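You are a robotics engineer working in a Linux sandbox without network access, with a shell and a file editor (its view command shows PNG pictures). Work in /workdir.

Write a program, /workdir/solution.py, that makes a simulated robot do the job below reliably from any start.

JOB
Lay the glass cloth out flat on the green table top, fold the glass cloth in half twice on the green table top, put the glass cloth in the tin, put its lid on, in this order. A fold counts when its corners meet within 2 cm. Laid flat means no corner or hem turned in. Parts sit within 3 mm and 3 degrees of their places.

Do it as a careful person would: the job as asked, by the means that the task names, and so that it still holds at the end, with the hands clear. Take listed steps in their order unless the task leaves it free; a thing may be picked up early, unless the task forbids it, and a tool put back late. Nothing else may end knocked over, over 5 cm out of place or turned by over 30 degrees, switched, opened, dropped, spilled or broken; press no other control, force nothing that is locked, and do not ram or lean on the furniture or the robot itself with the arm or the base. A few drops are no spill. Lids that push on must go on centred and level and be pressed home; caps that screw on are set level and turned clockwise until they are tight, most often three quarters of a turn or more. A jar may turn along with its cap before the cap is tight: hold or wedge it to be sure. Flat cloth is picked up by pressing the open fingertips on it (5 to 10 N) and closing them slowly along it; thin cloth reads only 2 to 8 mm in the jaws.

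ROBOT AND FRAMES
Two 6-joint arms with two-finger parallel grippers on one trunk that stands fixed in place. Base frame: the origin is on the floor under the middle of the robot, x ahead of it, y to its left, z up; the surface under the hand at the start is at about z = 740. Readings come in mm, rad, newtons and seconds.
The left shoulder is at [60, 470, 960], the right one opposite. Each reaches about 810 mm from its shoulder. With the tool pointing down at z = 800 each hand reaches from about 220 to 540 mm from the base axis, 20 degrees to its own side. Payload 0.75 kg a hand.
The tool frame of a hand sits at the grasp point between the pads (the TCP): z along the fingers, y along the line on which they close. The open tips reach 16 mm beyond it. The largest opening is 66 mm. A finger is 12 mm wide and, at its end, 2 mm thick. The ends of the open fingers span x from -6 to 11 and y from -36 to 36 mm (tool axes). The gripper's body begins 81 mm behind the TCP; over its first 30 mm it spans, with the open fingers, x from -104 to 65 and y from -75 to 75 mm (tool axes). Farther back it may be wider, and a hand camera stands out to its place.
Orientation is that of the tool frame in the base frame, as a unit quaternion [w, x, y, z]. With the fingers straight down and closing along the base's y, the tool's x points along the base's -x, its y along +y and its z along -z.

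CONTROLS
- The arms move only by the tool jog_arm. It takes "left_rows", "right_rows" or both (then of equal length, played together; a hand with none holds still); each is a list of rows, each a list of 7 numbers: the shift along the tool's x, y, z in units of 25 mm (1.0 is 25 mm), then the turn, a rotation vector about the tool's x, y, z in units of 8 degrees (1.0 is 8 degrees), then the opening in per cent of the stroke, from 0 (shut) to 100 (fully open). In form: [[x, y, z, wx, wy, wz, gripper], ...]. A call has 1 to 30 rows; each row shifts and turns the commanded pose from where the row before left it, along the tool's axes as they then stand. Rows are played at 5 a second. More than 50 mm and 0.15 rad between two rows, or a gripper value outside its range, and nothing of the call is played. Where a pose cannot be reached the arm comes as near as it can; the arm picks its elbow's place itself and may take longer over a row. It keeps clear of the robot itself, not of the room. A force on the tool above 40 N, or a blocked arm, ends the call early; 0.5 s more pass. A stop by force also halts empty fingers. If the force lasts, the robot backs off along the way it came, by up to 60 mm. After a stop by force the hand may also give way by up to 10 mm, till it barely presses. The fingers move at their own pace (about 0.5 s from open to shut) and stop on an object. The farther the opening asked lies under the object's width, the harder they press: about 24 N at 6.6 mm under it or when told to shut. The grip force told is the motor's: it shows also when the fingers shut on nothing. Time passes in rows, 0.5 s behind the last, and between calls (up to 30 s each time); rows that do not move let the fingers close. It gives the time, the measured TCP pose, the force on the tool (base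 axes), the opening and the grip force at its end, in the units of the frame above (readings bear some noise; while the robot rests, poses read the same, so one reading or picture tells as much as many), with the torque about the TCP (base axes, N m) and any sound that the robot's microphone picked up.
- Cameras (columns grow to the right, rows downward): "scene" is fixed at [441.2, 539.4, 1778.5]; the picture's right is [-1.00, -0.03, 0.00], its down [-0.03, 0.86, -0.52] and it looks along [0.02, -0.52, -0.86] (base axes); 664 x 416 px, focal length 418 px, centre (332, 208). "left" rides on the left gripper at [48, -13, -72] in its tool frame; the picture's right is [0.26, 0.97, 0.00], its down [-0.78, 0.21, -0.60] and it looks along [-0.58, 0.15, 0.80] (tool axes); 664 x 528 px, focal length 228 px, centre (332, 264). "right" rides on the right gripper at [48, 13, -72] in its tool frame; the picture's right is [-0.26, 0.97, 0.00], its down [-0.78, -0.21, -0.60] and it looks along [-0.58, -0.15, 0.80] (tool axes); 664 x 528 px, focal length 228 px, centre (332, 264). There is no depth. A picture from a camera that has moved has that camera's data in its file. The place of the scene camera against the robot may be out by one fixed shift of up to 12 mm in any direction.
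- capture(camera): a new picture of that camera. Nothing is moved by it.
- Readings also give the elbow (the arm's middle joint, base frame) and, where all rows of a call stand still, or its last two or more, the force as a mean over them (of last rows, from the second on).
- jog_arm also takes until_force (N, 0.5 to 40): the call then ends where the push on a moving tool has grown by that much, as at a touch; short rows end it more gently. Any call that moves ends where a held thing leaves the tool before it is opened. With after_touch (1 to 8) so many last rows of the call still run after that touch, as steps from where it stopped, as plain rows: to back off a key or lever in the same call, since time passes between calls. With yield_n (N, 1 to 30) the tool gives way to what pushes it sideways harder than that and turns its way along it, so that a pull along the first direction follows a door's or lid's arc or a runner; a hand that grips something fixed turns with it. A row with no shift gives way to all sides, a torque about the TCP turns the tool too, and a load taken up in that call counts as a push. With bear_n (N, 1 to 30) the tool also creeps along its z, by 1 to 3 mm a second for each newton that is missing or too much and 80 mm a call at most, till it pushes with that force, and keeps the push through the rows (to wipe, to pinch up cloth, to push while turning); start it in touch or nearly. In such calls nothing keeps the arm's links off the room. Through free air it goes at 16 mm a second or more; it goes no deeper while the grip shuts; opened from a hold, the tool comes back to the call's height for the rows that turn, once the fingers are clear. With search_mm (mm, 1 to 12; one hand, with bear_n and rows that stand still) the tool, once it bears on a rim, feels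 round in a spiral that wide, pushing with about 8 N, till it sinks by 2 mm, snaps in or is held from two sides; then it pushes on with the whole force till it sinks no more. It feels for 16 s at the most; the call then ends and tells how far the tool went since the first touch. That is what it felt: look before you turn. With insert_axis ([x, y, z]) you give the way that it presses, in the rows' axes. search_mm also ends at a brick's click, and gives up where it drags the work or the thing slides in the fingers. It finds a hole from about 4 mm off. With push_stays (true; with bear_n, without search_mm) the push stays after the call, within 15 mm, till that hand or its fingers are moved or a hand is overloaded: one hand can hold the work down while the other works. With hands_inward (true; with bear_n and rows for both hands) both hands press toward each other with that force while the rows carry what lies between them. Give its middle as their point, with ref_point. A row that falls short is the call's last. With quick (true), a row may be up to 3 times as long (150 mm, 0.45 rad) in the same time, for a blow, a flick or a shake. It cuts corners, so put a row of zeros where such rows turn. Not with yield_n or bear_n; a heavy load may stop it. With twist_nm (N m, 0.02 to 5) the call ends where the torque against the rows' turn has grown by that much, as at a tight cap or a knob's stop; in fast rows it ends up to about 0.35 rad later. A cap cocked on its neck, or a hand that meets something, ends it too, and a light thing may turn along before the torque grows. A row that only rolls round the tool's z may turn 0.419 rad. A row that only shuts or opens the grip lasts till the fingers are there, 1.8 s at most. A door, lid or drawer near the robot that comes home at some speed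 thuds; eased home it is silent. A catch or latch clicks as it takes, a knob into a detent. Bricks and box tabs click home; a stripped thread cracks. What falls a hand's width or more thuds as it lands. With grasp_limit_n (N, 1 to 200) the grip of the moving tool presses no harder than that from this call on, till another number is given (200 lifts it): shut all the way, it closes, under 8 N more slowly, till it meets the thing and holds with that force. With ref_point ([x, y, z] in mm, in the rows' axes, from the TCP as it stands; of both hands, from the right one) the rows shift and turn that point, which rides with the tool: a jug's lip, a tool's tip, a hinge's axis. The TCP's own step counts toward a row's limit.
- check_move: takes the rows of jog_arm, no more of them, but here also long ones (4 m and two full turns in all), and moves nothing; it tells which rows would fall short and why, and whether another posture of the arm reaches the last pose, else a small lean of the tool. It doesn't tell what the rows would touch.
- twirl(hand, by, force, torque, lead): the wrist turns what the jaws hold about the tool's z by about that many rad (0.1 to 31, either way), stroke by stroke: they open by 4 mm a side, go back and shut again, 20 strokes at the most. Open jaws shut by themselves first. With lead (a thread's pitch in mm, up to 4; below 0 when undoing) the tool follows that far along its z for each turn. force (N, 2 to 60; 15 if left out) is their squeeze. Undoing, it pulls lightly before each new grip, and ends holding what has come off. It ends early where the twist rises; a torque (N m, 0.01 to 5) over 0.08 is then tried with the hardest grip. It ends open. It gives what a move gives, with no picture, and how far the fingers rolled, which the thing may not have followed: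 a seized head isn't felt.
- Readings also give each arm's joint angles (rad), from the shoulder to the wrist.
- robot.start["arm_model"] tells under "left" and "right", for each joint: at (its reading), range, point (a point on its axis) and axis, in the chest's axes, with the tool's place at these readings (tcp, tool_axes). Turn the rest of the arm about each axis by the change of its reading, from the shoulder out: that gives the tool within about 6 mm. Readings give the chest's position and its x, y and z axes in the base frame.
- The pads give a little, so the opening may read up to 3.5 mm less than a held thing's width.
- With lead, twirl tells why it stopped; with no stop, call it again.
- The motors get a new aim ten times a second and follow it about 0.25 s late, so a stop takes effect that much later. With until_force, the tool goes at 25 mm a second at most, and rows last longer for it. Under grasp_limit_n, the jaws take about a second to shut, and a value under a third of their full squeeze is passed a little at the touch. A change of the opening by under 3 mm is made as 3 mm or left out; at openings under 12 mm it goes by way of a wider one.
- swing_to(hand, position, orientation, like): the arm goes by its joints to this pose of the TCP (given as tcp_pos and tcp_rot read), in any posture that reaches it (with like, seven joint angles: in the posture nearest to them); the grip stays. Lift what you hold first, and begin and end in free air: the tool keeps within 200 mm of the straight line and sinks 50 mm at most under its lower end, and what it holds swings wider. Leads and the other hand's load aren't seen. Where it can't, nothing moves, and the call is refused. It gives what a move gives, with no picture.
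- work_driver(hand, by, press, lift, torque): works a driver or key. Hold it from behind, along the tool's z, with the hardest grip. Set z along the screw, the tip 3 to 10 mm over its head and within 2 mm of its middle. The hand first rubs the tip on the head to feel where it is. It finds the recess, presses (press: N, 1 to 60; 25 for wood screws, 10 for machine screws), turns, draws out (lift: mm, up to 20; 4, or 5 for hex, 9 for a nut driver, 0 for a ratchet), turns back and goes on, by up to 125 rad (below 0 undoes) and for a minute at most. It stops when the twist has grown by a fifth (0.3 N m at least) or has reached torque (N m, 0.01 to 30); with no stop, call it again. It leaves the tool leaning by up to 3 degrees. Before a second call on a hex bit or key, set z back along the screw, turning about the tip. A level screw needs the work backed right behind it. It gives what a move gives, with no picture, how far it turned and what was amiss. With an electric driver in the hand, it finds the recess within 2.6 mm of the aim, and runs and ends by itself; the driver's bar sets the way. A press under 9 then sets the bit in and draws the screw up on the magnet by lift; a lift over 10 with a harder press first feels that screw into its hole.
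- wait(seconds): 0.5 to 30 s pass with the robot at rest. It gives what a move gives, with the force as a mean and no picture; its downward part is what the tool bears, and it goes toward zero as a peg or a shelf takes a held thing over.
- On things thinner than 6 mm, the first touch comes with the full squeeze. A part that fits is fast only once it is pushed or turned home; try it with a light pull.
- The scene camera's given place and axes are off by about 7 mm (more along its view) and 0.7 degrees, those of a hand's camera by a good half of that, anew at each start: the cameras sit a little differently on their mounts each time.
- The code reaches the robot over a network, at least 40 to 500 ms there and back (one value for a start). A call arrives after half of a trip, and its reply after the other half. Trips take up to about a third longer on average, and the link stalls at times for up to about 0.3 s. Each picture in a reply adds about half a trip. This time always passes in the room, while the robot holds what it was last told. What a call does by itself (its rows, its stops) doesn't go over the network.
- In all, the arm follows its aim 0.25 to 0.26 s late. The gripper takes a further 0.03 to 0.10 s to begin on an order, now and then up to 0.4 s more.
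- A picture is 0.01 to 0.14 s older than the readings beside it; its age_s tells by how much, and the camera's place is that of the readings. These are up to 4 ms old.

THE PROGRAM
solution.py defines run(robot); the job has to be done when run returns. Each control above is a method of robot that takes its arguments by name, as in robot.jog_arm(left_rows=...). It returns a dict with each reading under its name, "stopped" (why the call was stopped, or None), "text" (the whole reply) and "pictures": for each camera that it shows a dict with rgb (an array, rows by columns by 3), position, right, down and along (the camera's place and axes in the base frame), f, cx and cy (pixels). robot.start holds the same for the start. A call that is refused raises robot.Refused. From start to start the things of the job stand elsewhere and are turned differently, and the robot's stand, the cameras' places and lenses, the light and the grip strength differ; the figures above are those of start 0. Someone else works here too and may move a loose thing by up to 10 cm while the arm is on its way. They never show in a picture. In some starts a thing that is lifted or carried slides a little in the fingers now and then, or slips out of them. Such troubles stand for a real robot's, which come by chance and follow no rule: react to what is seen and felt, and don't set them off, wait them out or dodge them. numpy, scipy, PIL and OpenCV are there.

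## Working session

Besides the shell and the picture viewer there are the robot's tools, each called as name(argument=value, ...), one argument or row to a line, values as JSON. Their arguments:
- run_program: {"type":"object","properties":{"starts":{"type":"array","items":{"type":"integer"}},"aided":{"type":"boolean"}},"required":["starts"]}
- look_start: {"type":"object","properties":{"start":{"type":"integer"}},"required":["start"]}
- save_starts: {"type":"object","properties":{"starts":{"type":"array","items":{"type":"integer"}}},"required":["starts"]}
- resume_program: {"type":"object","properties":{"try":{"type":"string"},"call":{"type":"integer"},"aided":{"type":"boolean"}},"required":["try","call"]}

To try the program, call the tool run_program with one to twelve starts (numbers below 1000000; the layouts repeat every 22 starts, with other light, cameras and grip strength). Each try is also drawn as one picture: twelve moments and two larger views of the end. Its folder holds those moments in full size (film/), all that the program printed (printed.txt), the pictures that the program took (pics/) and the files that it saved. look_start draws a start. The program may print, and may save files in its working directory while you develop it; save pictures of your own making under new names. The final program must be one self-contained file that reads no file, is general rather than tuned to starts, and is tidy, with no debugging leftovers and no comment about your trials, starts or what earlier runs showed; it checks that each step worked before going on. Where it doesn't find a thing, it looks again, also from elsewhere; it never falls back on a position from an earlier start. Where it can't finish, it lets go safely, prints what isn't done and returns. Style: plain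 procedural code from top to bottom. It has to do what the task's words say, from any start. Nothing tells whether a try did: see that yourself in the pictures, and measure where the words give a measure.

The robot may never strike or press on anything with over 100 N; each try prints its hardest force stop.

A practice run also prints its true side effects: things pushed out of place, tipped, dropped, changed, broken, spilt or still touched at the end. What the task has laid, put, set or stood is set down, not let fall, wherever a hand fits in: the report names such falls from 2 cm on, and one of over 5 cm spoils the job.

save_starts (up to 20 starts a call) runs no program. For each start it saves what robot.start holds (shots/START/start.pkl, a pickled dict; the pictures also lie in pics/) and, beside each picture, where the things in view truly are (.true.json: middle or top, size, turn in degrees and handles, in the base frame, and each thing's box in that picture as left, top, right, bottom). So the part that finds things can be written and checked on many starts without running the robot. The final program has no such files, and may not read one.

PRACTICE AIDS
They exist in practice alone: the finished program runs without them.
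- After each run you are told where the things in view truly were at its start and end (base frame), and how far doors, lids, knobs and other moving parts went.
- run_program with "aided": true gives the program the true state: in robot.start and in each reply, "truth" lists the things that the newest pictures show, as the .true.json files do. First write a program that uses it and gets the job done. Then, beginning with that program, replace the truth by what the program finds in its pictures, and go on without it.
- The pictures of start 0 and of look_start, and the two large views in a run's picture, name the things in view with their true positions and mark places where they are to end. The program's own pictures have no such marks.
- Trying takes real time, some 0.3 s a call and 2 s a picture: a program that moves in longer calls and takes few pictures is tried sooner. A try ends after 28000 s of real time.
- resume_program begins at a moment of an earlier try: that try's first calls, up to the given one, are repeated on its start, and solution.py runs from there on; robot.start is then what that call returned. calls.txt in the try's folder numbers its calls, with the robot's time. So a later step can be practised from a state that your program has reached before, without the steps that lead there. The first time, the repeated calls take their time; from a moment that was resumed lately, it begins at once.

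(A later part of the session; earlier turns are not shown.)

View /workdir/view/scenes0.png

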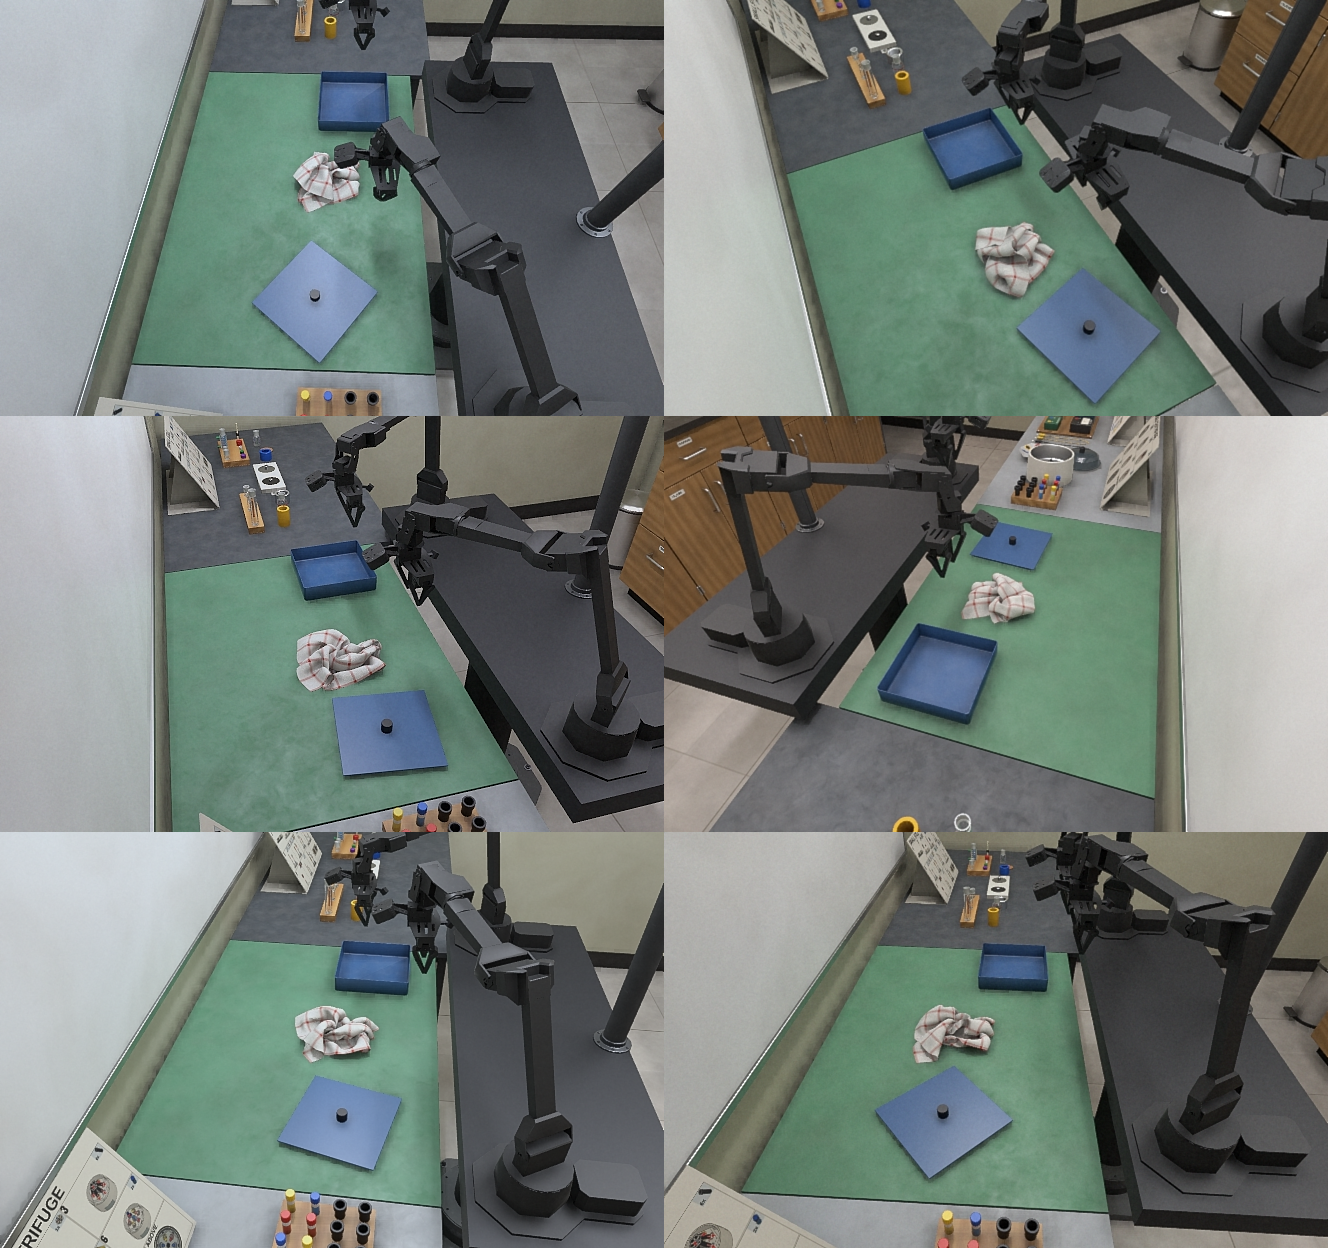

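View /workdir/view/scenes1.png

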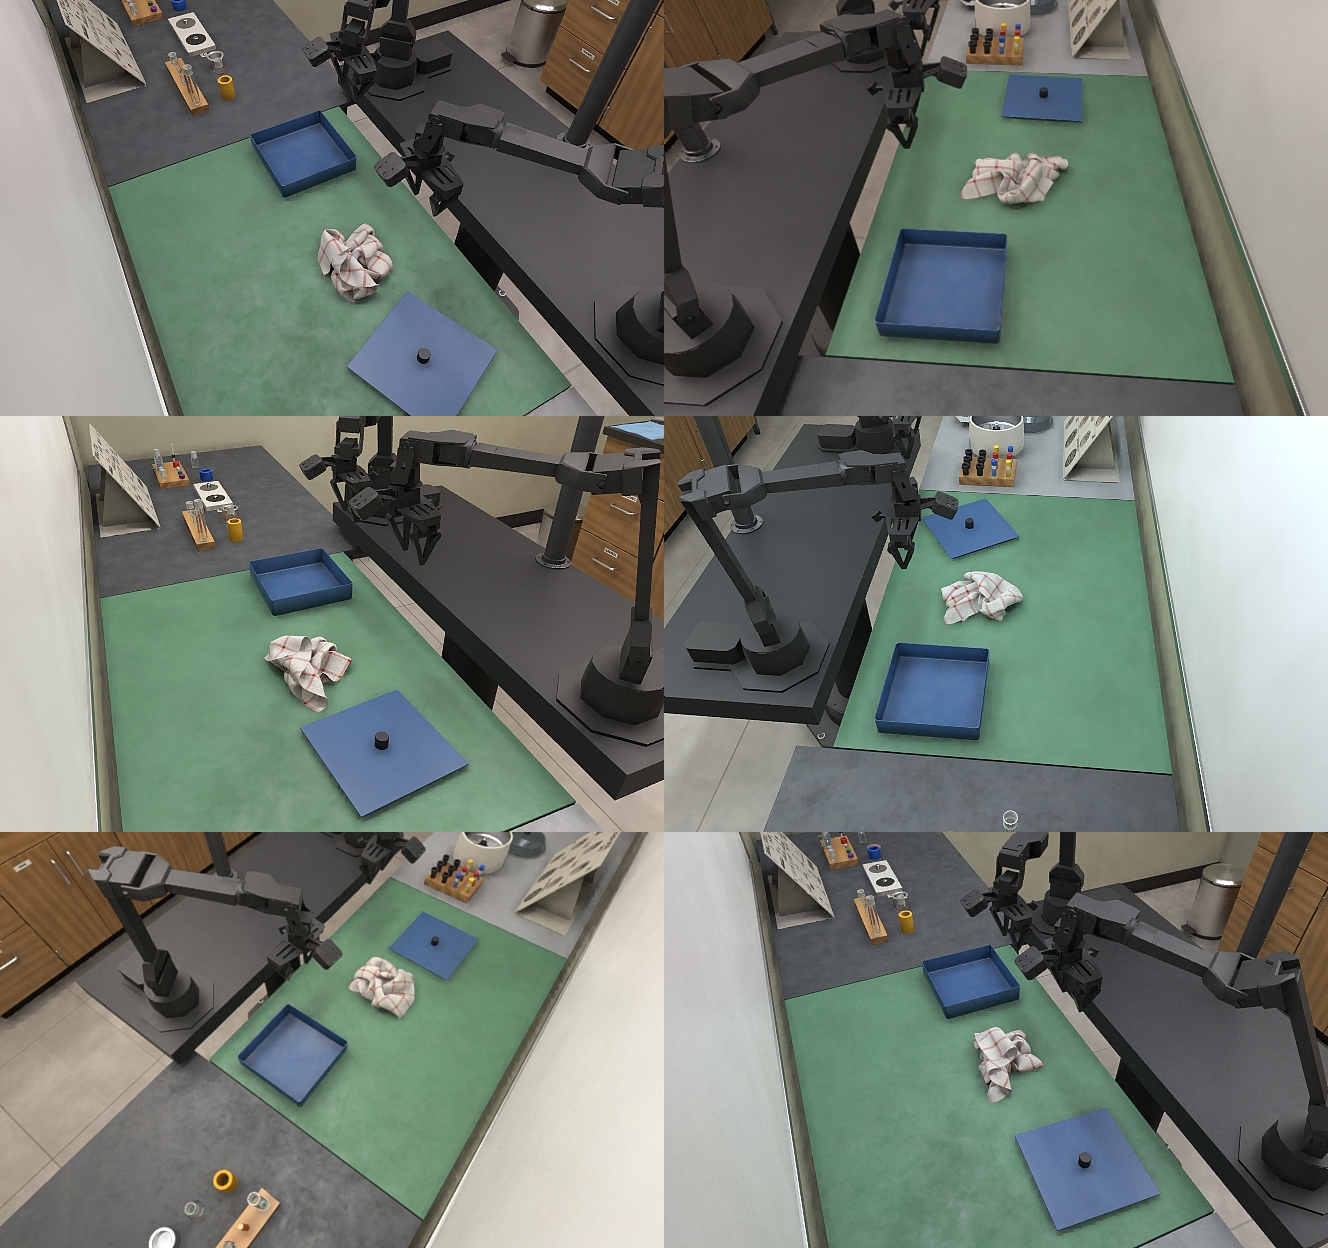

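View /workdir/view/scenes2.png

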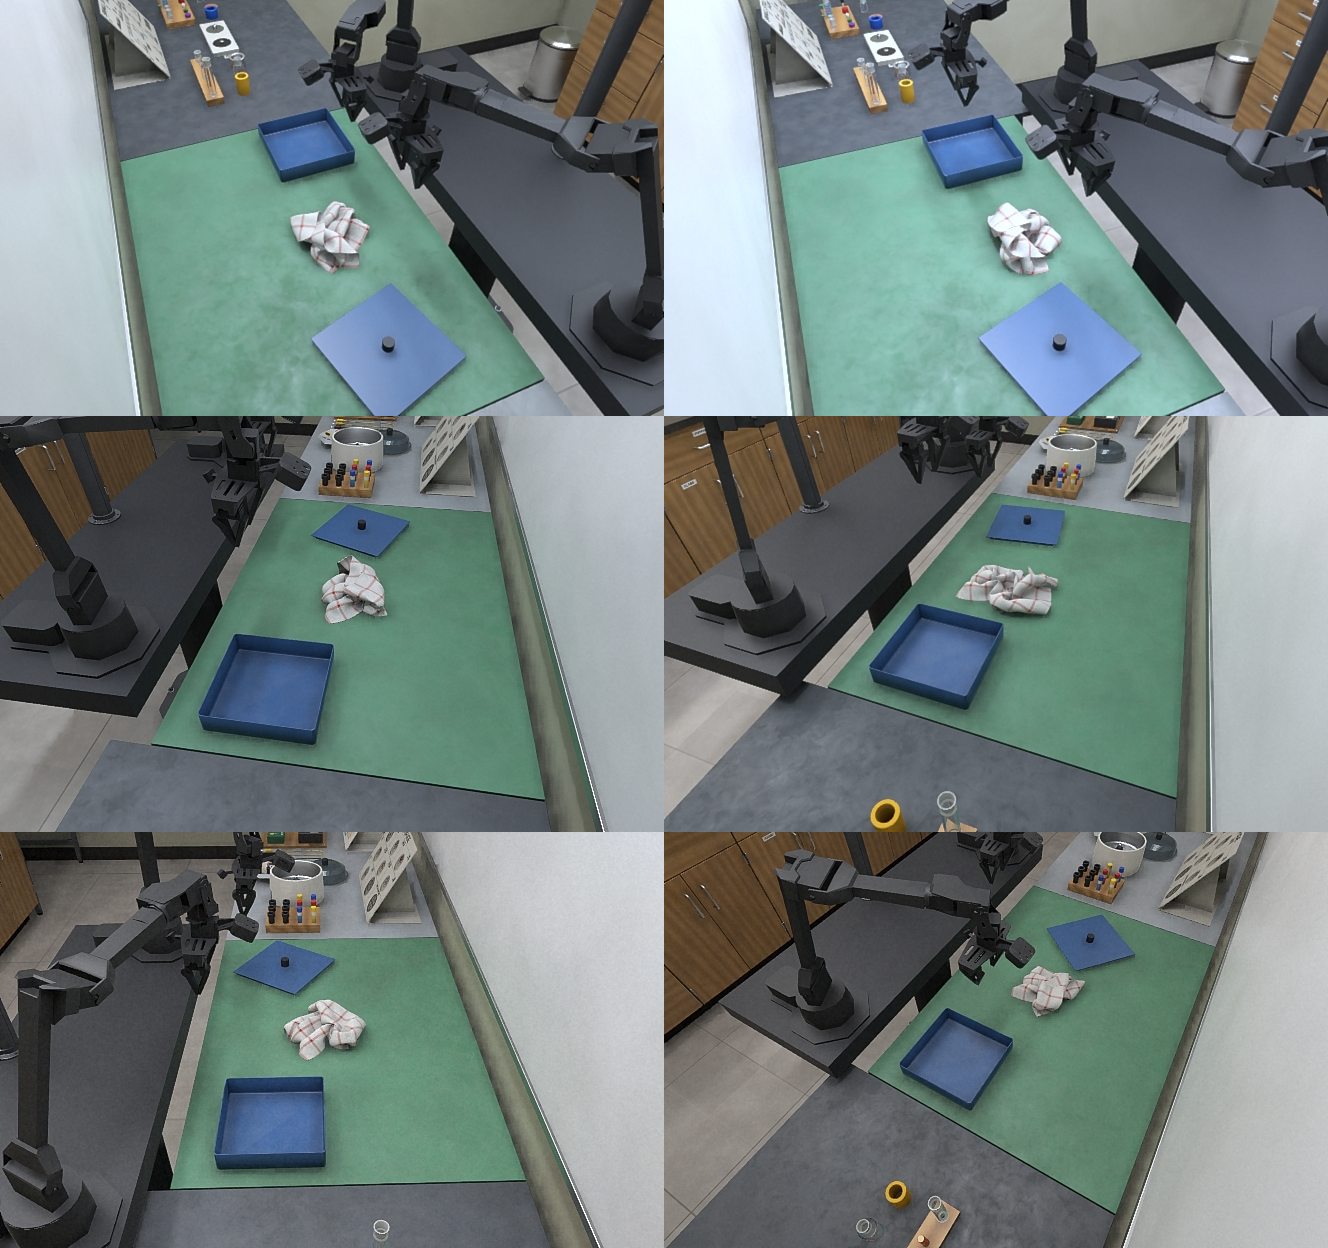

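View /workdir/view/scenes3.png

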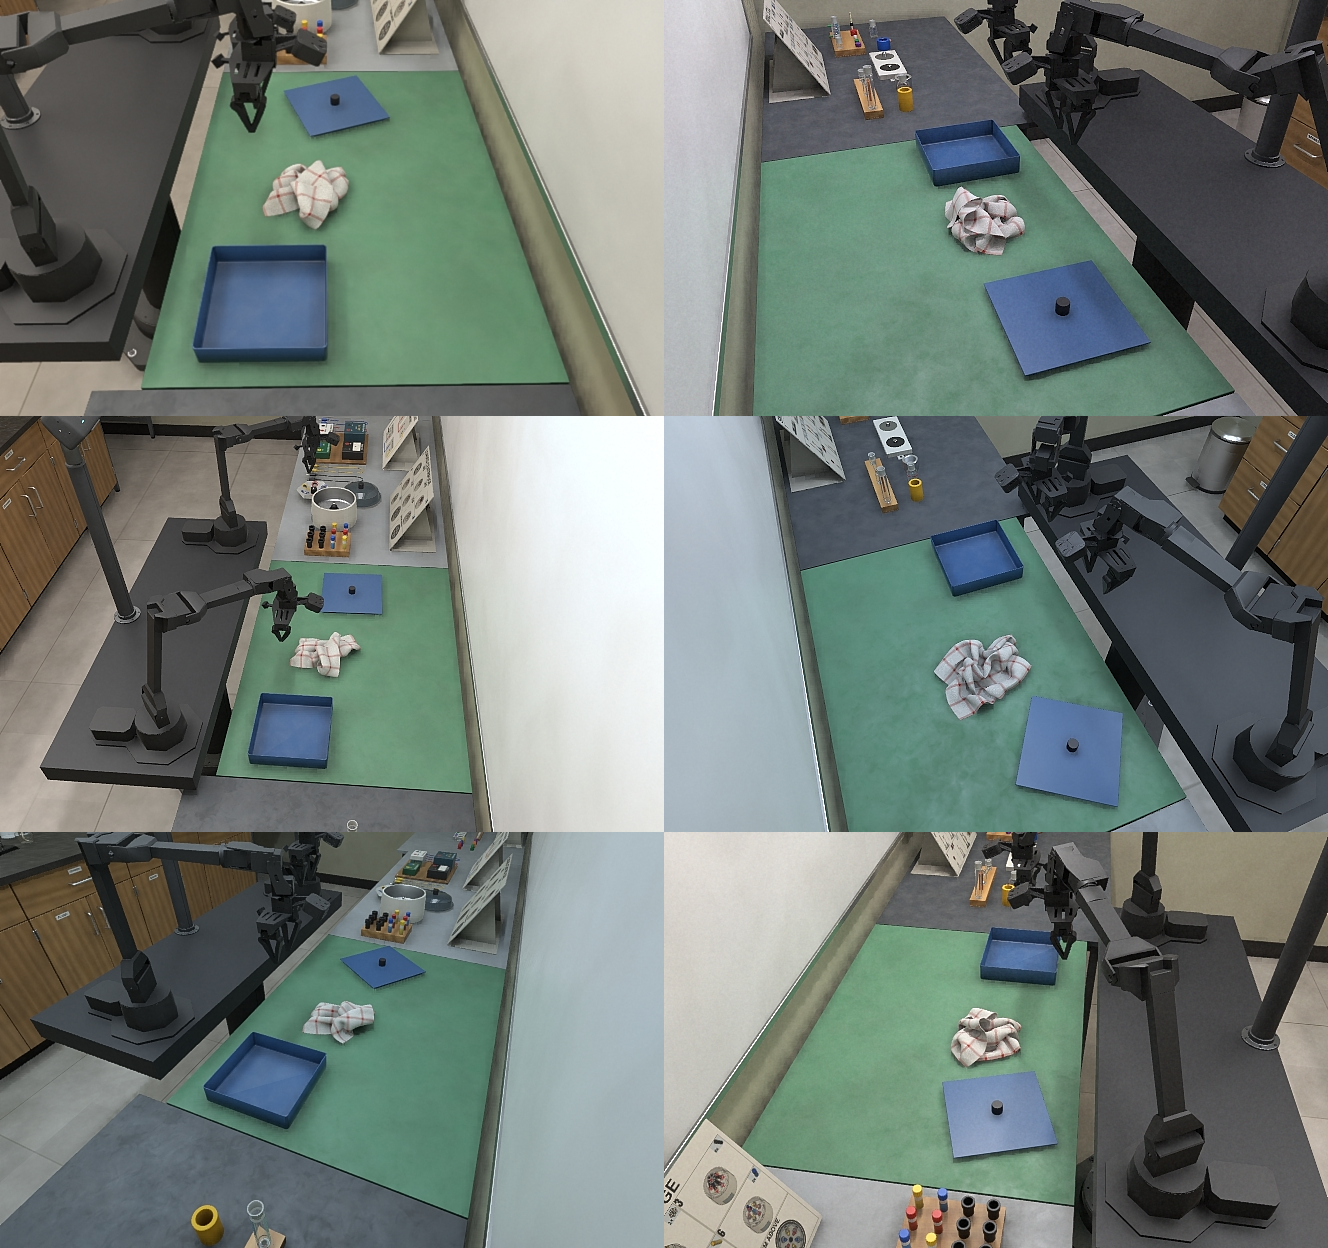

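```bash
cd /workdir; cat > dev/lib0.py <<'E'
import numpy as np, cv2, time, pickle
from scipy.spatial.transform import Rotation as Rot
SH={'left':np.array([60.,470,960]),'right':np.array([60.,-470,960])}
S={}
def qR(q): return Rot.from_quat([q[1],q[2],q[3],q[0]]).as_matrix()
def Rq(R):
    q=Rot.from_matrix(R).as_quat(); return [float(q[3]),float(q[0]),float(q[1]),float(q[2])]
def tool_R(yaw,tilt=0.):
    # yaw: heading of -x tool; tilt: fingers lean toward heading
    return Rot.from_euler('z',yaw,degrees=True).as_matrix()@Rot.from_euler('y',-tilt,degrees=True).as_matrix()@np.diag([-1.,1,-1])
def init(robot):
    S['robot']=robot; S['r']=robot.start; S['t0']=time.time(); S['log']=[]
    for h in SH: S[h]=[np.array(robot.start[h+'_tcp_pos'],float),qR(robot.start[h+'_tcp_rot']),100. if robot.start[h+'_grip_width']>60 else (0 if robot.start[h+'_grip_force']>3 else robot.start[h+'_grip_width']/.66)]
def pos(h): return np.array(S['r'][h+'_tcp_pos'],float)
def ori(h): return qR(S['r'][h+'_tcp_rot'])
def note(r,tag=''):
    S['r']=r
    S['log'].append({k:v for k,v in r.items() if k!='pictures'})
def show(tag,hs=('left','right')):
    r=S['r']
    for h in hs:
        e=np.degrees(Rot.from_matrix(ori(h)@S[h][1].T).as_rotvec())
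        print(f"{tag:14s} t={r['time']:.1f} w={time.time()-S['t0']:.0f} {h[0]} p={np.round(pos(h),1)} err={np.round(pos(h)-S[h][0],1)} rot={np.round(e,1)} F={r[h+'_force']} g={r[h+'_grip_width']}/{r[h+'_grip_force']} {r['stopped'] or ''}",flush=True)
def move(goals,speed=150.,turn=40.,hold=0,n=None,**kw):
    N=1
    G={}
    for h,(p,R,g) in goals.items():
        p=S[h][0] if p is None else np.array(p,float); R=S[h][1] if R is None else R; g=S[h][2] if g is None else g
        G[h]=(p,R,g)
        N=max(N,int(np.ceil(np.linalg.norm(p-S[h][0])/(speed/5))),int(np.ceil(np.degrees(Rot.from_matrix(S[h][1].T@R).magnitude())/(turn/5))))
    if n: N=n
    rows={}
    for h,(p,R,g) in G.items():
        p0,R0,g0=S[h]; rv=Rot.from_matrix(R0.T@R).as_rotvec()/N; d=(p-p0)/N; Rc=R0; rr=[]
        for i in range(N):
            rr.append([*(Rc.T@d/25),*(np.degrees(rv)/8),float(g0+(g-g0)*(i+1)/N)]); Rc=Rc@Rot.from_rotvec(rv).as_matrix()
        rr+=[[0,0,0,0,0,0,float(g)]]*hold
        rows[h+'_rows']=[[float(x) for x in r] for r in rr]; S[h]=[p,R,g]
    for i in range(0,N+hold,30):
        r=S['robot'].jog_arm(**{k:v[i:i+30] for k,v in rows.items()},**kw); note(r)
        if r['stopped']: break
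    return r
def cap(c):
    r=S['robot'].capture(camera=c); 
    return r
def cloth(r):
    for t in r.get('truth',[]) if not isinstance(r.get('truth'),dict) else r['truth']['things']:
        if t['name']=='glass cloth': return t
def az(h,p): return np.degrees(np.arctan2(p[1]-SH[h][1],p[0]-SH[h][0]))
E
cat > dev/e1.py <<'E'
def run(robot):
    import os
    print(os.getcwd(), os.listdir('.'))
    init(robot)
    print(robot.start.get('truth'))
    c=cloth(robot.start); oc=np.array(c['own_corners'])
    r=move({'left':([300,350,1050],tool_R(-20),100),'right':([380,-80,1050],tool_R(45),0)}); show('a')
    print(r['text']); print(r.keys())
    r=cap('right'); print(r['text']); print(r.keys()); show('cap')
    p=oc[1]+[10,8,0]; R=tool_R(45)
    move({'right':([p[0],p[1],850],R,60)}); show('above',['right'])
    move({'right':(None,None,None)},hold=3); show('hold',['right'])
    cap('right')
    move({'right':([p[0],p[1],780],R,60)}); show('above',['right'])
    cap('right')
    r=move({'right':([p[0],p[1],740],R,60)},speed=25,until_force=5); show('touch',['right']); print(r['text'])
    r=move({'right':(None,None,None)},hold=1); show('hold',['right'])
    r=move({'right':(None,None,None)},hold=3,bear_n=7); show('bear',['right']); print(r['text'])
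    cap('right')
    r=move({'right':(None,None,0)},n=8,hold=2,bear_n=7); show('close',['right']); print(r['text'])
    cap('right')
    S['right'][0]=pos('right')
    move({'right':([p[0],p[1],850],R,0)}); show('lift',['right'])
    print(cloth(cap('scene')))
    move({'right':([400,-50,1200],R,0)}); show('lift',['right'])
    print(cloth(cap('scene')))
    move({'left':([300,250,1000],tool_R(-60,40),100)}); show('look')
    print(cloth(cap('left')))
    cap('right')
    show('end')
E
cat dev/lib0.py dev/e1.py > solution.py
```

```text
(no output)
```

run_program(
  starts=[1],
  aided=true,
)

```text
start 1: the program ran to its end; ended at 25 s after 20 calls; force stops 0; side effects: gc cloth is still touched; picture: runs/003_start1/film.png
truly, at the start (base frame, mm): glass cloth middle [470.0, -3.0, 761.0], its own corners [[381.0, 41.0, 741.0], [388.0, -84.0, 741.0], [502.0, -14.0, 804.0], [493.0, 113.0, 742.0]], 22% lying open; green table top top [570.0, -35.0, 740.0], turned 90.0 degrees; tin top [410.0, -380.0, 744.0], turned -90.0 degrees; tin lid middle [396.0, 251.0, 757.0], turned 18.0 degrees; tin middle [410.0, -380.0, 765.0], turned -90.0 degrees
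truly, at the end (base frame, mm): glass cloth middle [427.0, -40.0, 832.0], its own corners [[358.0, 17.0, 741.0], [392.0, -70.0, 1060.0], [391.0, -93.0, 747.0], [531.0, 54.0, 741.0]], 24% lying open; green table top top [570.0, -35.0, 740.0], turned 90.0 degrees; tin top [410.0, -380.0, 744.0], turned -90.0 degrees; tin lid middle [396.0, 251.0, 757.0], turned 18.0 degrees; tube sleeve middle [363.0, 529.0, 775.0], turned -90.0 degrees; tube sleeve middle [363.0, 575.0, 775.0], turned -90.0 degrees; centrifuge tube rack middle [435.0, 575.0, 755.0], turned -90.0 degrees; tube sleeve middle [363.0, 621.0, 775.0], turned -90.0 degrees; tin middle [410.0, -380.0, 765.0], turned -90.0 degrees
left_tcp_rot: [0.002, 0.173, 0.985, -0.007]
left_force: [-0.1, 0.8, 0.0]
left_mean force: [-0.3, 0.4, -0.48]
left_ft_torque: [-0.03, 0.01, -0.01]
left_grip_width: 65.9
left_grip_force: 0.1
left_joint angles: [0.461, -0.302, 0.0, 1.923, 0.01, 1.513, 0.112]
left_elbow: [31.0, 483.9, 1264.2]
right_tcp_pos: [402.2, -72.8, 754.8]
right_tcp_rot: [0.006, -0.381, 0.925, 0.001]
right_force: [-1.0, -1.0, 7.6]
right_mean force: [-2.24, -2.66, 8.28]
right_ft_torque: [-0.02, 0.04, -0.01]
right_grip_width: 1.5
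right_grip_force: 32.8
right_joint angles: [0.862, 0.859, 0.0, 1.262, -0.005, 1.011, 0.082]
right_elbow: [233.0, -268.0, 1111.0]
right joints allow a turn about the tool's z of: [2.967, -3.142]
chest position: [-0.3, 0.0, 960.0]
chest axes: [[1.0, 0.0, 0.0001], [0.0, 1.0, 0.0], [-0.0001, 0.0, 1.0]]
lift           t=19.7 w=53 r p=[392.8 -82.3 828.8] err=[ -5.2  -6.3 -21.2] rot=[-1.6  1.1 -0.1] F=[0.1, -0.3, -2.7] g=1.5/33.1 
{'name': 'glass cloth', 'centre': [466.0, -5.0, 763.0], 'corners': [[370.0, -72.0, 786.0], [523.0, -100.0, 757.0], [517.0, 99.0, 749.0], [361.0, 43.0, 759.0]], 'top_z': 830.0, 'own_corners': [[376.0, 42.0, 741.0], [386.0, -85.0, 830.0], [494.0, -16.0, 801.0], [497.0, 114.0, 742.0]], 'lies_open': 0.24}
lift           t=22.2 w=68 r p=[ 397.2  -64.8 1057.2] err=[  -2.8  -14.8 -142.8] rot=[-0.3 -0.1 -0.2] F=[-2.0, -2.6, -1.3] g=1.3/33.2 
{'name': 'glass cloth', 'centre': [426.0, -40.0, 831.0], 'corners': [[384.0, -94.0, 746.0], [478.0, -140.0, 741.0], [531.0, 54.0, 741.0], [371.0, 64.0, 751.0]], 'top_z': 1059.0, 'own_corners': [[358.0, 19.0, 741.0], [392.0, -70.0, 1059.0], [384.0, -94.0, 746.0], [531.0, 54.0, 741.0]], 'lies_open': 0.24}
look           t=24.6 w=76 l p=[ 300.4  247.6 1003.1] err=[ 0.4 -2.4  3.1] rot=[-0.6 -0.3  0.1] F=[2.4, -1.1, 1.5] g=65.9/0.1 
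look           t=24.6 w=76 r p=[ 396.8  -64.8 1057.5] err=[  -3.2  -14.8 -142.5] rot=[-0.3 -0.1 -0.2] F=[-1.2, -2.4, 0.3] g=1.3/32.4 
{'name': 'glass cloth', 'centre': [427.0, -40.0, 832.0], 'corners': [[359.0, -53.0, 841.0], [478.0, -140.0, 741.0], [531.0, 54.0, 741.0], [371.0, 65.0, 752.0]], 'top_z': 1060.0, 'own_corners': [[358.0, 17.0, 741.0], [392.0, -70.0, 1060.0], [390.0, -95.0, 747.0], [531.0, 54.0, 741.0]], 'lies_open': 0.24}
end            t=24.6 w=81 l p=[ 300.4  247.6 1003.1] err=[ 0.4 -2.4  3.1] rot=[-0.6 -0.3  0.1] F=[2.4, -1.1, 1.5] g=65.9/0.1 
end            t=24.6 w=81 r p=[ 396.8  -64.8 1057.5] err=[  -3.2  -14.8 -142.5] rot=[-0.3 -0.1 -0.2] F=[-1.2, -2.4, 0.3] g=1.3/32.4
```

```bash
cd /workdir; ls runs/003_start1 runs/003_start1/pics runs/003_start1/film; cat runs/003_start1/calls.txt | cut -c1-200; grep -v -E '^(left_|right_|chest|time:|right j|left j)' runs/003_start1/printed.txt | cut -c1-330 | head -40
```

```text
runs/003_start1:
calls.txt
film
film.png
pics
printed.txt
solution.py

runs/003_start1/film:
00_0s.png
01_6s.png
02_6s.png
03_11s.png
04_11s.png
05_18s.png
06_18s.png
07_20s.png
08_20s.png
09_22s.png
10_22s.png
11_25s.png

runs/003_start1/pics:
000_left.json
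000_left.png
000_right.json
000_right.png
000_scene.json
000_scene.png
002_right.json
002_right.png
006_right.json
006_right.png
008_right.json
008_right.png
013_right.json
013_right.png
016_right.json
016_right.png
018_scene.json
018_scene.png
020_scene.json
020_scene.png
022_left.json
022_left.png
023_right.json
023_right.png
1 2.5 s jog_arm
2 2.6 s capture
3 4.8 s jog_arm
4 6.3 s jog_arm
5 6.4 s capture
6 7.8 s jog_arm
7 7.9 s capture
8 10.3 s jog_arm
9 11.4 s jog_arm
10 12.9 s jog_arm
11 13.1 s capture
12 18.0 s jog_arm
13 18.2 s capture
14 19.7 s jog_arm
15 19.9 s capture
16 22.2 s jog_arm
17 22.4 s capture
18 24.6 s jog_arm
19 24.7 s capture
20 25.0 s capture
/workdir/runs/003_start1 ['.link', 'solution.py', 'printed.txt', 'pics']
[{'name': 'glass cloth', 'centre': [470.0, -3.0, 761.0], 'corners': [[388.0, -84.0, 741.0], [514.0, -98.0, 761.0], [516.0, 99.0, 750.0], [367.0, 42.0, 762.0]], 'top_z': 823.0, 'own_corners': [[381.0, 41.0, 741.0], [388.0, -84.0, 741.0], [502.0, -14.0, 804.0], [493.0, 113.0, 742.0]], 'lies_open': 0.22}, {'name': 'green table top'
a              t=2.5 w=2 l p=[ 300.9  348.3 1050. ] err=[ 0.9 -1.7  0. ] rot=[-0.6 -0.4  0.5] F=[3.4, -1.9, 1.5] g=65.9/0.0 
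a              t=2.5 w=2 r p=[ 380.8  -81.2 1049.2] err=[ 0.8 -1.2 -0.8] rot=[-0.3  0.  -0.8] F=[-6.3, -6.6, -4.1] g=0.0/24.3 
dict_keys(['stopped', 'text', 'time', 'left_tcp_pos', 'left_tcp_rot', 'left_force', 'left_ft_torque', 'left_grip_width', 'left_grip_force', 'left_joint angles', 'left_elbow', 'right_tcp_pos', 'right_tcp_rot', 'right_force', 'right_ft_torque', 'right_grip_width', 'right_grip_force', 'right_joint angles', 'right_elbow', "left join
taken
dict_keys(['stopped', 'text', 'taken', 'truth', 'pictures'])
cap            t=2.5 w=3 l p=[ 300.9  348.3 1050. ] err=[ 0.9 -1.7  0. ] rot=[-0.6 -0.4  0.5] F=[3.4, -1.9, 1.5] g=65.9/0.0 
cap            t=2.5 w=3 r p=[ 380.8  -81.2 1049.2] err=[ 0.8 -1.2 -0.8] rot=[-0.3  0.  -0.8] F=[-6.3, -6.6, -4.1] g=0.0/24.3 
above          t=4.8 w=5 r p=[399.  -72.9 856.1] err=[1.  3.1 6.1] rot=[ 0.1 -0.3  0. ] F=[0.9, 1.9, 1.5] g=40.1/0.0 
hold           t=6.3 w=6 r p=[399.1 -72.7 855.6] err=[1.1 3.3 5.6] rot=[ 0.3 -0.4  0. ] F=[0.0, 1.3, 1.7] g=40.1/0.0 
above          t=7.8 w=9 r p=[399.6 -73.2 786.6] err=[1.6 2.8 6.6] rot=[ 0.2 -0.4 -0.1] F=[0.6, 1.3, 0.5] g=40.1/0.1 
touch          t=10.3 w=16 r p=[398.9 -74.5 754.5] err=[ 0.9  1.5 14.5] rot=[ 0.  -0.1 -0.1] F=[1.2, 1.8, 2.9] g=39.9/0.1 stopped in row 8 (right hand): the force on the tool changed by as much as was asked; the commanded pose now lies on the row's line, as far along as the tool got
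stopped in row 8 (right hand): the force on the tool changed by as much as was asked; the commanded pose now lies on the row's line, as far along as the tool got
hold           t=11.4 w=19 r p=[398.5 -75.8 754.4] err=[ 0.5  0.2 14.4] rot=[-0.4 -0.   0. ] F=[-1.3, -1.1, 0.4] g=40.1/0.2 
bear           t=12.9 w=24 r p=[399.  -75.5 754.2] err=[ 1.   0.5 14.2] rot=[-0.3 -0.1  0. ] F=[-4.8, -6.7, 11.8] g=40.1/0.1 
close          t=18.0 w=44 r p=[402.2 -72.8 754.8] err=[ 4.2  3.2 14.8] rot=[ 0.4 -0.6 -0.2] F=[-1.0, -1.0, 7.6] g=1.5/32.8 
lift           t=19.7 w=53 r p=[392.8 -82.3 828.8] err=[ -5.2  -6.3 -21.2] rot=[-1.6  1.1 -0.1] F=[0.1, -0.3, -2.7] g=1.5/33.1 
{'name': 'glass cloth', 'centre': [466.0, -5.0, 763.0], 'corners': [[370.0, -72.0, 786.0], [523.0, -100.0, 757.0], [517.0, 99.0, 749.0], [361.0, 43.0, 759.0]], 'top_z': 830.0, 'own_corners': [[376.0, 42.0, 741.0], [386.0, -85.0, 830.0], [494.0, -16.0, 801.0], [497.0, 114.0, 742.0]], 'lies_open': 0.24}
lift           t=22.2 w=68 r p=[ 397.2  -64.8 1057.2] err=[  -2.8  -14.8 -142.8] rot=[-0.3 -0.1 -0.2] F=[-2.0, -2.6, -1.3] g=1.3/33.2 
{'name': 'glass cloth', 'centre': [426.0, -40.0, 831.0], 'corners': [[384.0, -94.0, 746.0], [478.0, -140.0, 741.0], [531.0, 54.0, 741.0], [371.0, 64.0, 751.0]], 'top_z': 1059.0, 'own_corners': [[358.0, 19.0, 741.0], [392.0, -70.0, 1059.0], [384.0, -94.0, 746.0], [531.0, 54.0, 741.0]], 'lies_open': 0.24}
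look           t=24.6 w=76 l p=[ 300.4  247.6 1003.1] err=[ 0.4 -2.4  3.1] rot=[-0.6 -0.3  0.1] F=[2.4, -1.1, 1.5] g=65.9/0.1 
look           t=24.6 w=76 r p=[ 396.8  -64.8 1057.5] err=[  -3.2  -14.8 -142.5] rot=[-0.3 -0.1 -0.2] F=[-1.2, -2.4, 0.3] g=1.3/32.4 
{'name': 'glass cloth', 'centre': [427.0, -40.0, 832.0], 'corners': [[359.0, -53.0, 841.0], [478.0, -140.0, 741.0], [531.0, 54.0, 741.0], [371.0, 65.0, 752.0]], 'top_z': 1060.0, 'own_corners': [[358.0, 17.0, 741.0], [392.0, -70.0, 1060.0], [390.0, -95.0, 747.0], [531.0, 54.0, 741.0]], 'lies_open': 0.24}
end            t=24.6 w=81 l p=[ 300.4  247.6 1003.1] err=[ 0.4 -2.4  3.1] rot=[-0.6 -0.3  0.1] F=[2.4, -1.1, 1.5] g=65.9/0.1 
end            t=24.6 w=81 r p=[ 396.8  -64.8 1057.5] err=[  -3.2  -14.8 -142.5] rot=[-0.3 -0.1 -0.2] F=[-1.2, -2.4, 0.3] g=1.3/32.4 
```

View /workdir/runs/003_start1/film.png

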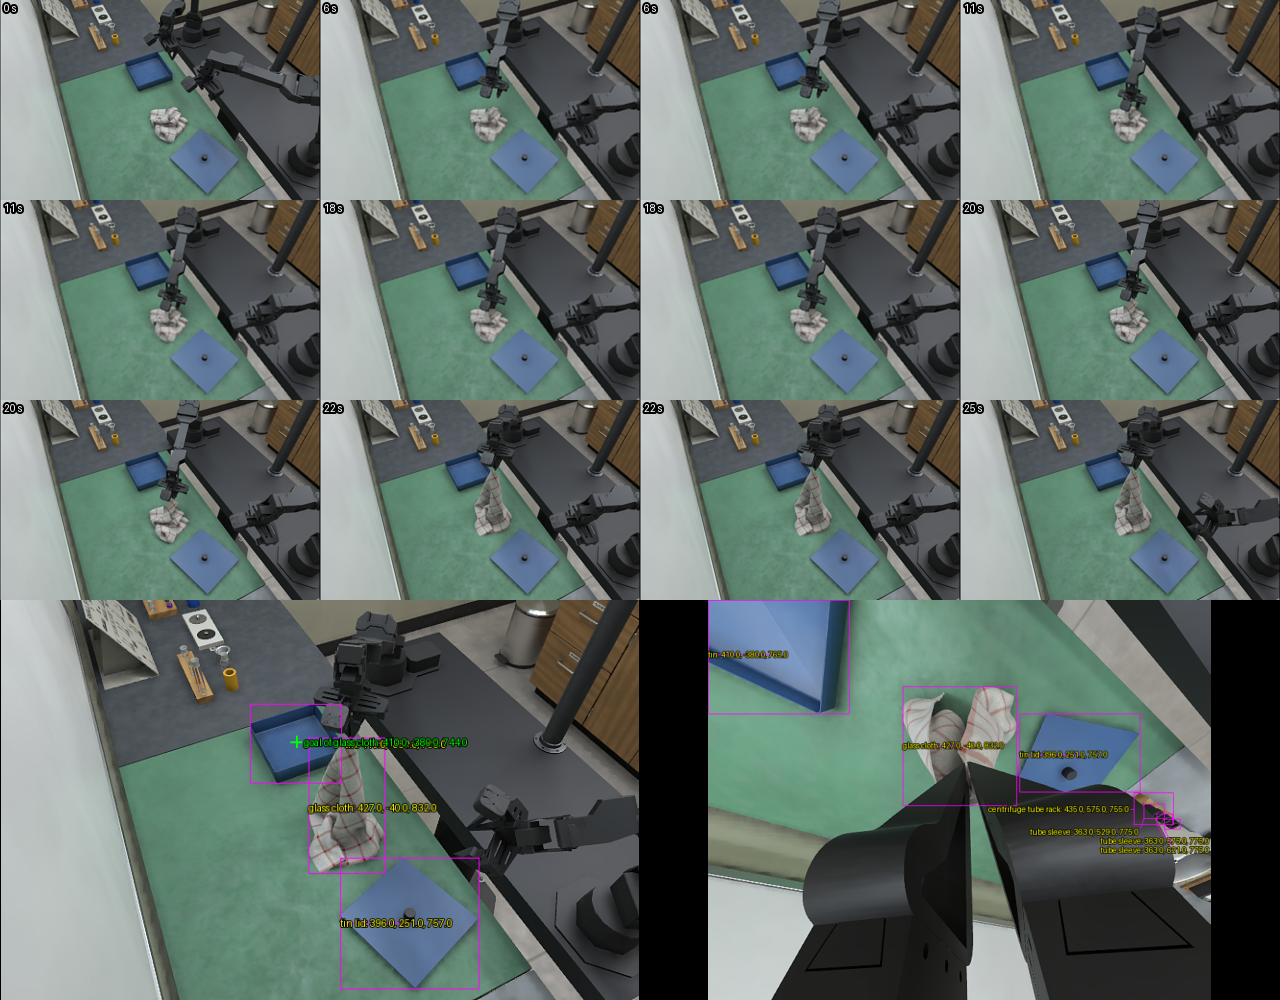

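```bash
cd /workdir; cat > dev/m.py <<'E'
import sys,cv2,numpy as np,glob
# montage: out cols scale files...
out,cols,sc=sys.argv[1],int(sys.argv[2]),float(sys.argv[3])
ims=[]
for f in sys.argv[4:]:
    crop=None
    if '@' in f: f,c=f.split('@'); crop=[int(x) for x in c.split(',')]
    im=cv2.imread(f)
    if crop: im=im[crop[1]:crop[3],crop[0]:crop[2]]
    im=cv2.resize(im,None,fx=sc,fy=sc,interpolation=cv2.INTER_AREA if sc<1 else cv2.INTER_CUBIC)
    cv2.putText(im,f.split('/')[-1][:-4],(3,12),0,.42,(0,255,255),1)
    ims.append(im)
H=max(i.shape[0] for i in ims);W=max(i.shape[1] for i in ims)
rows=(len(ims)+cols-1)//cols
M=np.zeros((rows*H,cols*W,3),np.uint8)
for k,im in enumerate(ims): M[k//cols*H:k//cols*H+im.shape[0],k%cols*W:k%cols*W+im.shape[1]]=im
cv2.imwrite('/workdir/view/'+out+'.png',M)
E
cd runs/003_start1/pics; python3 /workdir/dev/m.py a 2 1 002_right.png 006_right.png 008_right.png 013_right.png 016_right.png 022_left.png
```

```text
(no output)
```

View /workdir/view/a.png

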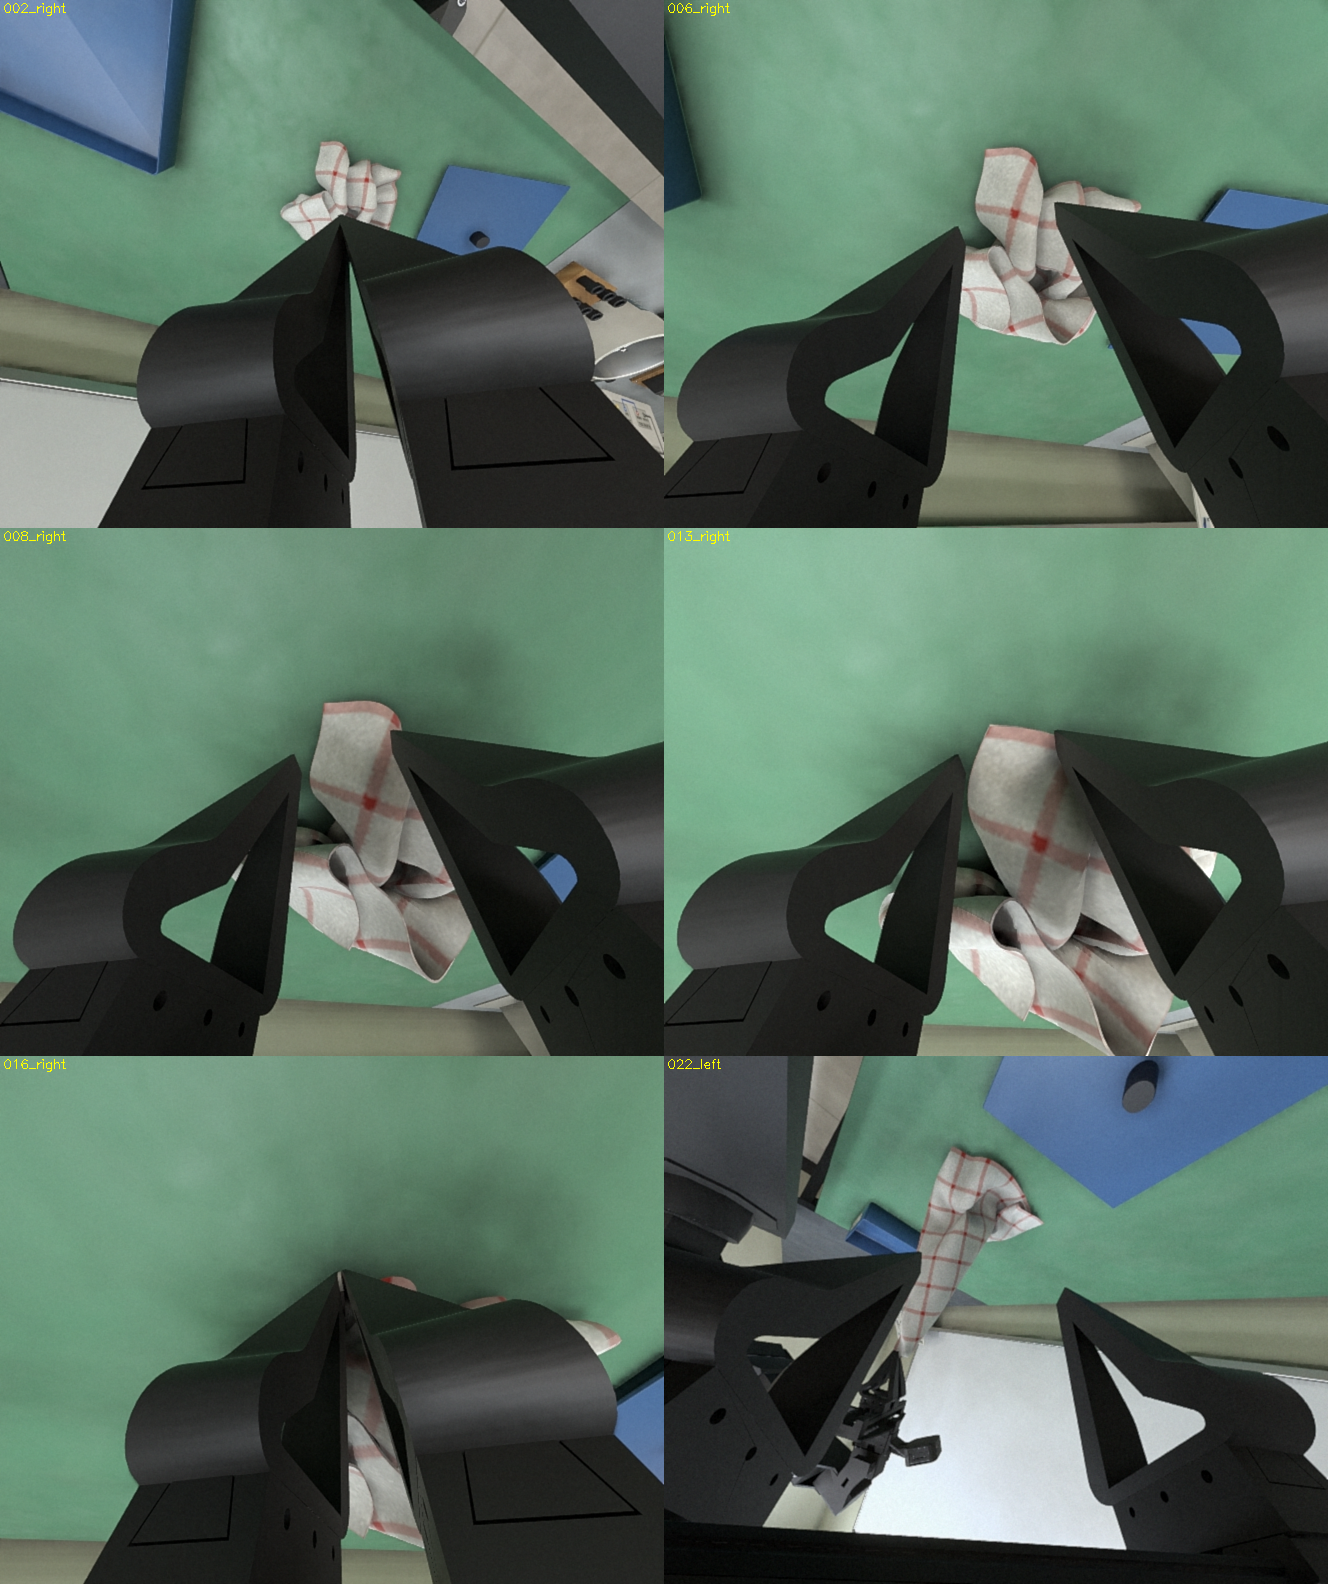

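```bash
cd /workdir; cat >> dev/lib0.py <<'E'
def thing(r,name):
    for t in r.get('truth',[]):
        if t['name']==name and 'centre' in t: return t
def ik(h,p,R):
    w=np.array(p,float)-200*R[:,2]-SH[h]
    a=np.arctan2(w[1],w[0]); rad=np.hypot(w[0],w[1]); d=np.hypot(rad,w[2])
    if d>603: return None
    up=np.arctan2(w[2],rad)+np.arccos((d*d+305.9**2-300**2)/(2*d*305.9))
    q2=np.pi/2-up-0.196
    pitch=-np.arctan2(w[2]-305.9*np.sin(up),rad-305.9*np.cos(up))
    q4=pitch-q2+np.pi/2
    M=Rot.from_euler('ZY',[a,pitch]).as_matrix().T@R
    q6=np.arccos(np.clip(M[0,2],-1,1)); q5=np.arctan2(M[1,2],-M[2,2])
    return np.array([a,q2,q4,q5,q6,d])
def reach_ok(h,p,R,m=0.):
    q=ik(h,p,R)
    return q is not None and q[5]<592-m and q[1]<1.2 and q[4]<2.15
def min_tilt(h,p,yaw=None,lo=0):
    y=az(h,p) if yaw is None else yaw
    for t in range(lo,91,3):
        if reach_ok(h,p,tool_R(y,t),8): return t
    return 60
def sync(h):
    S[h][0]=pos(h); S[h][1]=ori(h)
def tip2tcp(p,R): return np.array(p,float)-16*R[:,2]
def truth(tag):
    c=cloth(cap('scene')); oc=np.array(c['own_corners'])
    print(tag,'open',c['lies_open'],'top',c['top_z'],oc.astype(int).tolist(),'sides',np.round(np.linalg.norm(oc-np.roll(oc,1,0),axis=1)),flush=True)
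    return oc
def pinch(h,p,R,op=60,look=True):
    p=np.array([p[0],p[1],741.])
    move({h:(tip2tcp(p+[0,0,70],R),R,op)},speed=200)
    move({h:(tip2tcp(p+[0,0,8],R),R,op)},speed=100)
    e=pos(h)-S[h][0]; e[2]=0
    move({h:(tip2tcp(p-e+[0,0,-16],R),R,op)},speed=50); show('press',[h])
    if look: cap(h)
    move({h:(None,None,0)},n=5,hold=1); show('closed',[h])
E
cat > dev/e2.py <<'E'
def run(robot):
    init(robot)
    oc=np.array(cloth(robot.start)['own_corners']); lid=thing(robot.start,'tin lid'); tin=thing(robot.start,'tin')
    cen=np.array(cloth(robot.start)['centre'])
    y0=tin['centre'][1]+345
    k=np.array(lid['centre']); k[2]=773
    R=tool_R(az('left',k))
    a=az('right',cen); u=np.array([np.cos(np.radians(a)),np.sin(np.radians(a)),0])
    v=cen+[0,0,200]+u*30
    move({'left':(k+[0,0,100],R,100),'right':(v,tool_R(a,30),100)},speed=250); show('a')
    cap('right'); cap('left')
    move({'left':(k+[0,0,25],R,100)}); e=pos('left')-S['left'][0]; cap('left')
    move({'left':(k-e,R,100)},speed=80); show('knob',['left']); cap('left')
    move({'left':(None,None,0)},n=3,hold=2); show('knob',['left'])
    move({'left':(k+[0,0,30],None,0)}); show('knob',['left']); cap('left')
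    dyaw=(lid['yaw']+45)%90-45
    g=np.array([450,y0+370,773.]); R2=tool_R(az('left',k)-dyaw)
    move({'left':(g+[0,0,30],R2,0)}); show('knob',['left'])
    move({'left':(g+[0,0,-3],R2,0)},speed=60); show('knob',['left'])
    move({'left':(None,None,100)},n=3)
    move({'left':(g+[0,0,120],R2,100)})
    oc=truth('start')
    p=oc[0]+10*(cen-oc[0])/np.linalg.norm(cen-oc[0]); R=tool_R(az('left',p),min_tilt('left',[p[0],p[1],741]))
    move({'right':([350,y0-250,950],tool_R(20,10),60),'left':([p[0],p[1],900],R,60)},speed=250)
    pinch('left',p,R)
    yc=y0+10
    move({'left':(S['left'][0]+[0,0,70],None,0)})
    pl=np.array([340,yc+160,830]); move({'left':(pl,tool_R(-30,20),0)}); show('drag',['left'])
    oc=truth('one')
    p=oc[1]+10*(cen-oc[1])/np.linalg.norm(cen-oc[1]); R=tool_R(az('right',p),min_tilt('right',[p[0],p[1],741]))
    pinch('right',p,R)
    move({'right':(S['right'][0]+[0,0,70],None,0)})
    move({'left':([400,yc+140,900],tool_R(-25,30),0),'right':([400,yc-140,900],tool_R(25,30),0)}); show('both')
    move({'left':([520,yc+150,1140],tool_R(-30,55),0),'right':([520,yc-150,1140],tool_R(30,55),0)}); show('high')
    truth('high'); cap('left')
    for w in (160,170,180):
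        move({'left':([520,yc+w,1140],None,0),'right':([520,yc-w,1140],None,0)},hold=2); show('wide'); truth('wide')
    w=168
    move({'left':([600,yc+w,1110],tool_R(-30,60),0),'right':([600,yc-w,1110],tool_R(30,60),0)}); show('far'); truth('far')
    move({'left':([440,yc+w,900],tool_R(-30,40),0),'right':([440,yc-w,900],tool_R(30,40),0)}); truth('mid')
    move({'left':([320,yc+w,790],tool_R(-30,20),0),'right':([320,yc-w,790],tool_R(30,20),0)}); truth('low')
    move({'left':([260,yc+w,760],tool_R(-30,20),0),'right':([260,yc-w,760],tool_R(30,20),0)}); truth('down'); show('down'); cap('left')
    move({'left':(None,None,50),'right':(None,None,50)},n=3)
    move({'left':([240,yc+w+10,820],None,50),'right':([240,yc-w-10,820],None,50)})
    move({'left':([400,yc+w-20,1000],tool_R(-40,30),100),'right':([300,yc-w-150,1000],tool_R(20,20),100)},speed=250)
    truth('end'); cap('left'); cap('right')
E
cat dev/lib0.py dev/e2.py > solution.py
```

```text
(no output)
```

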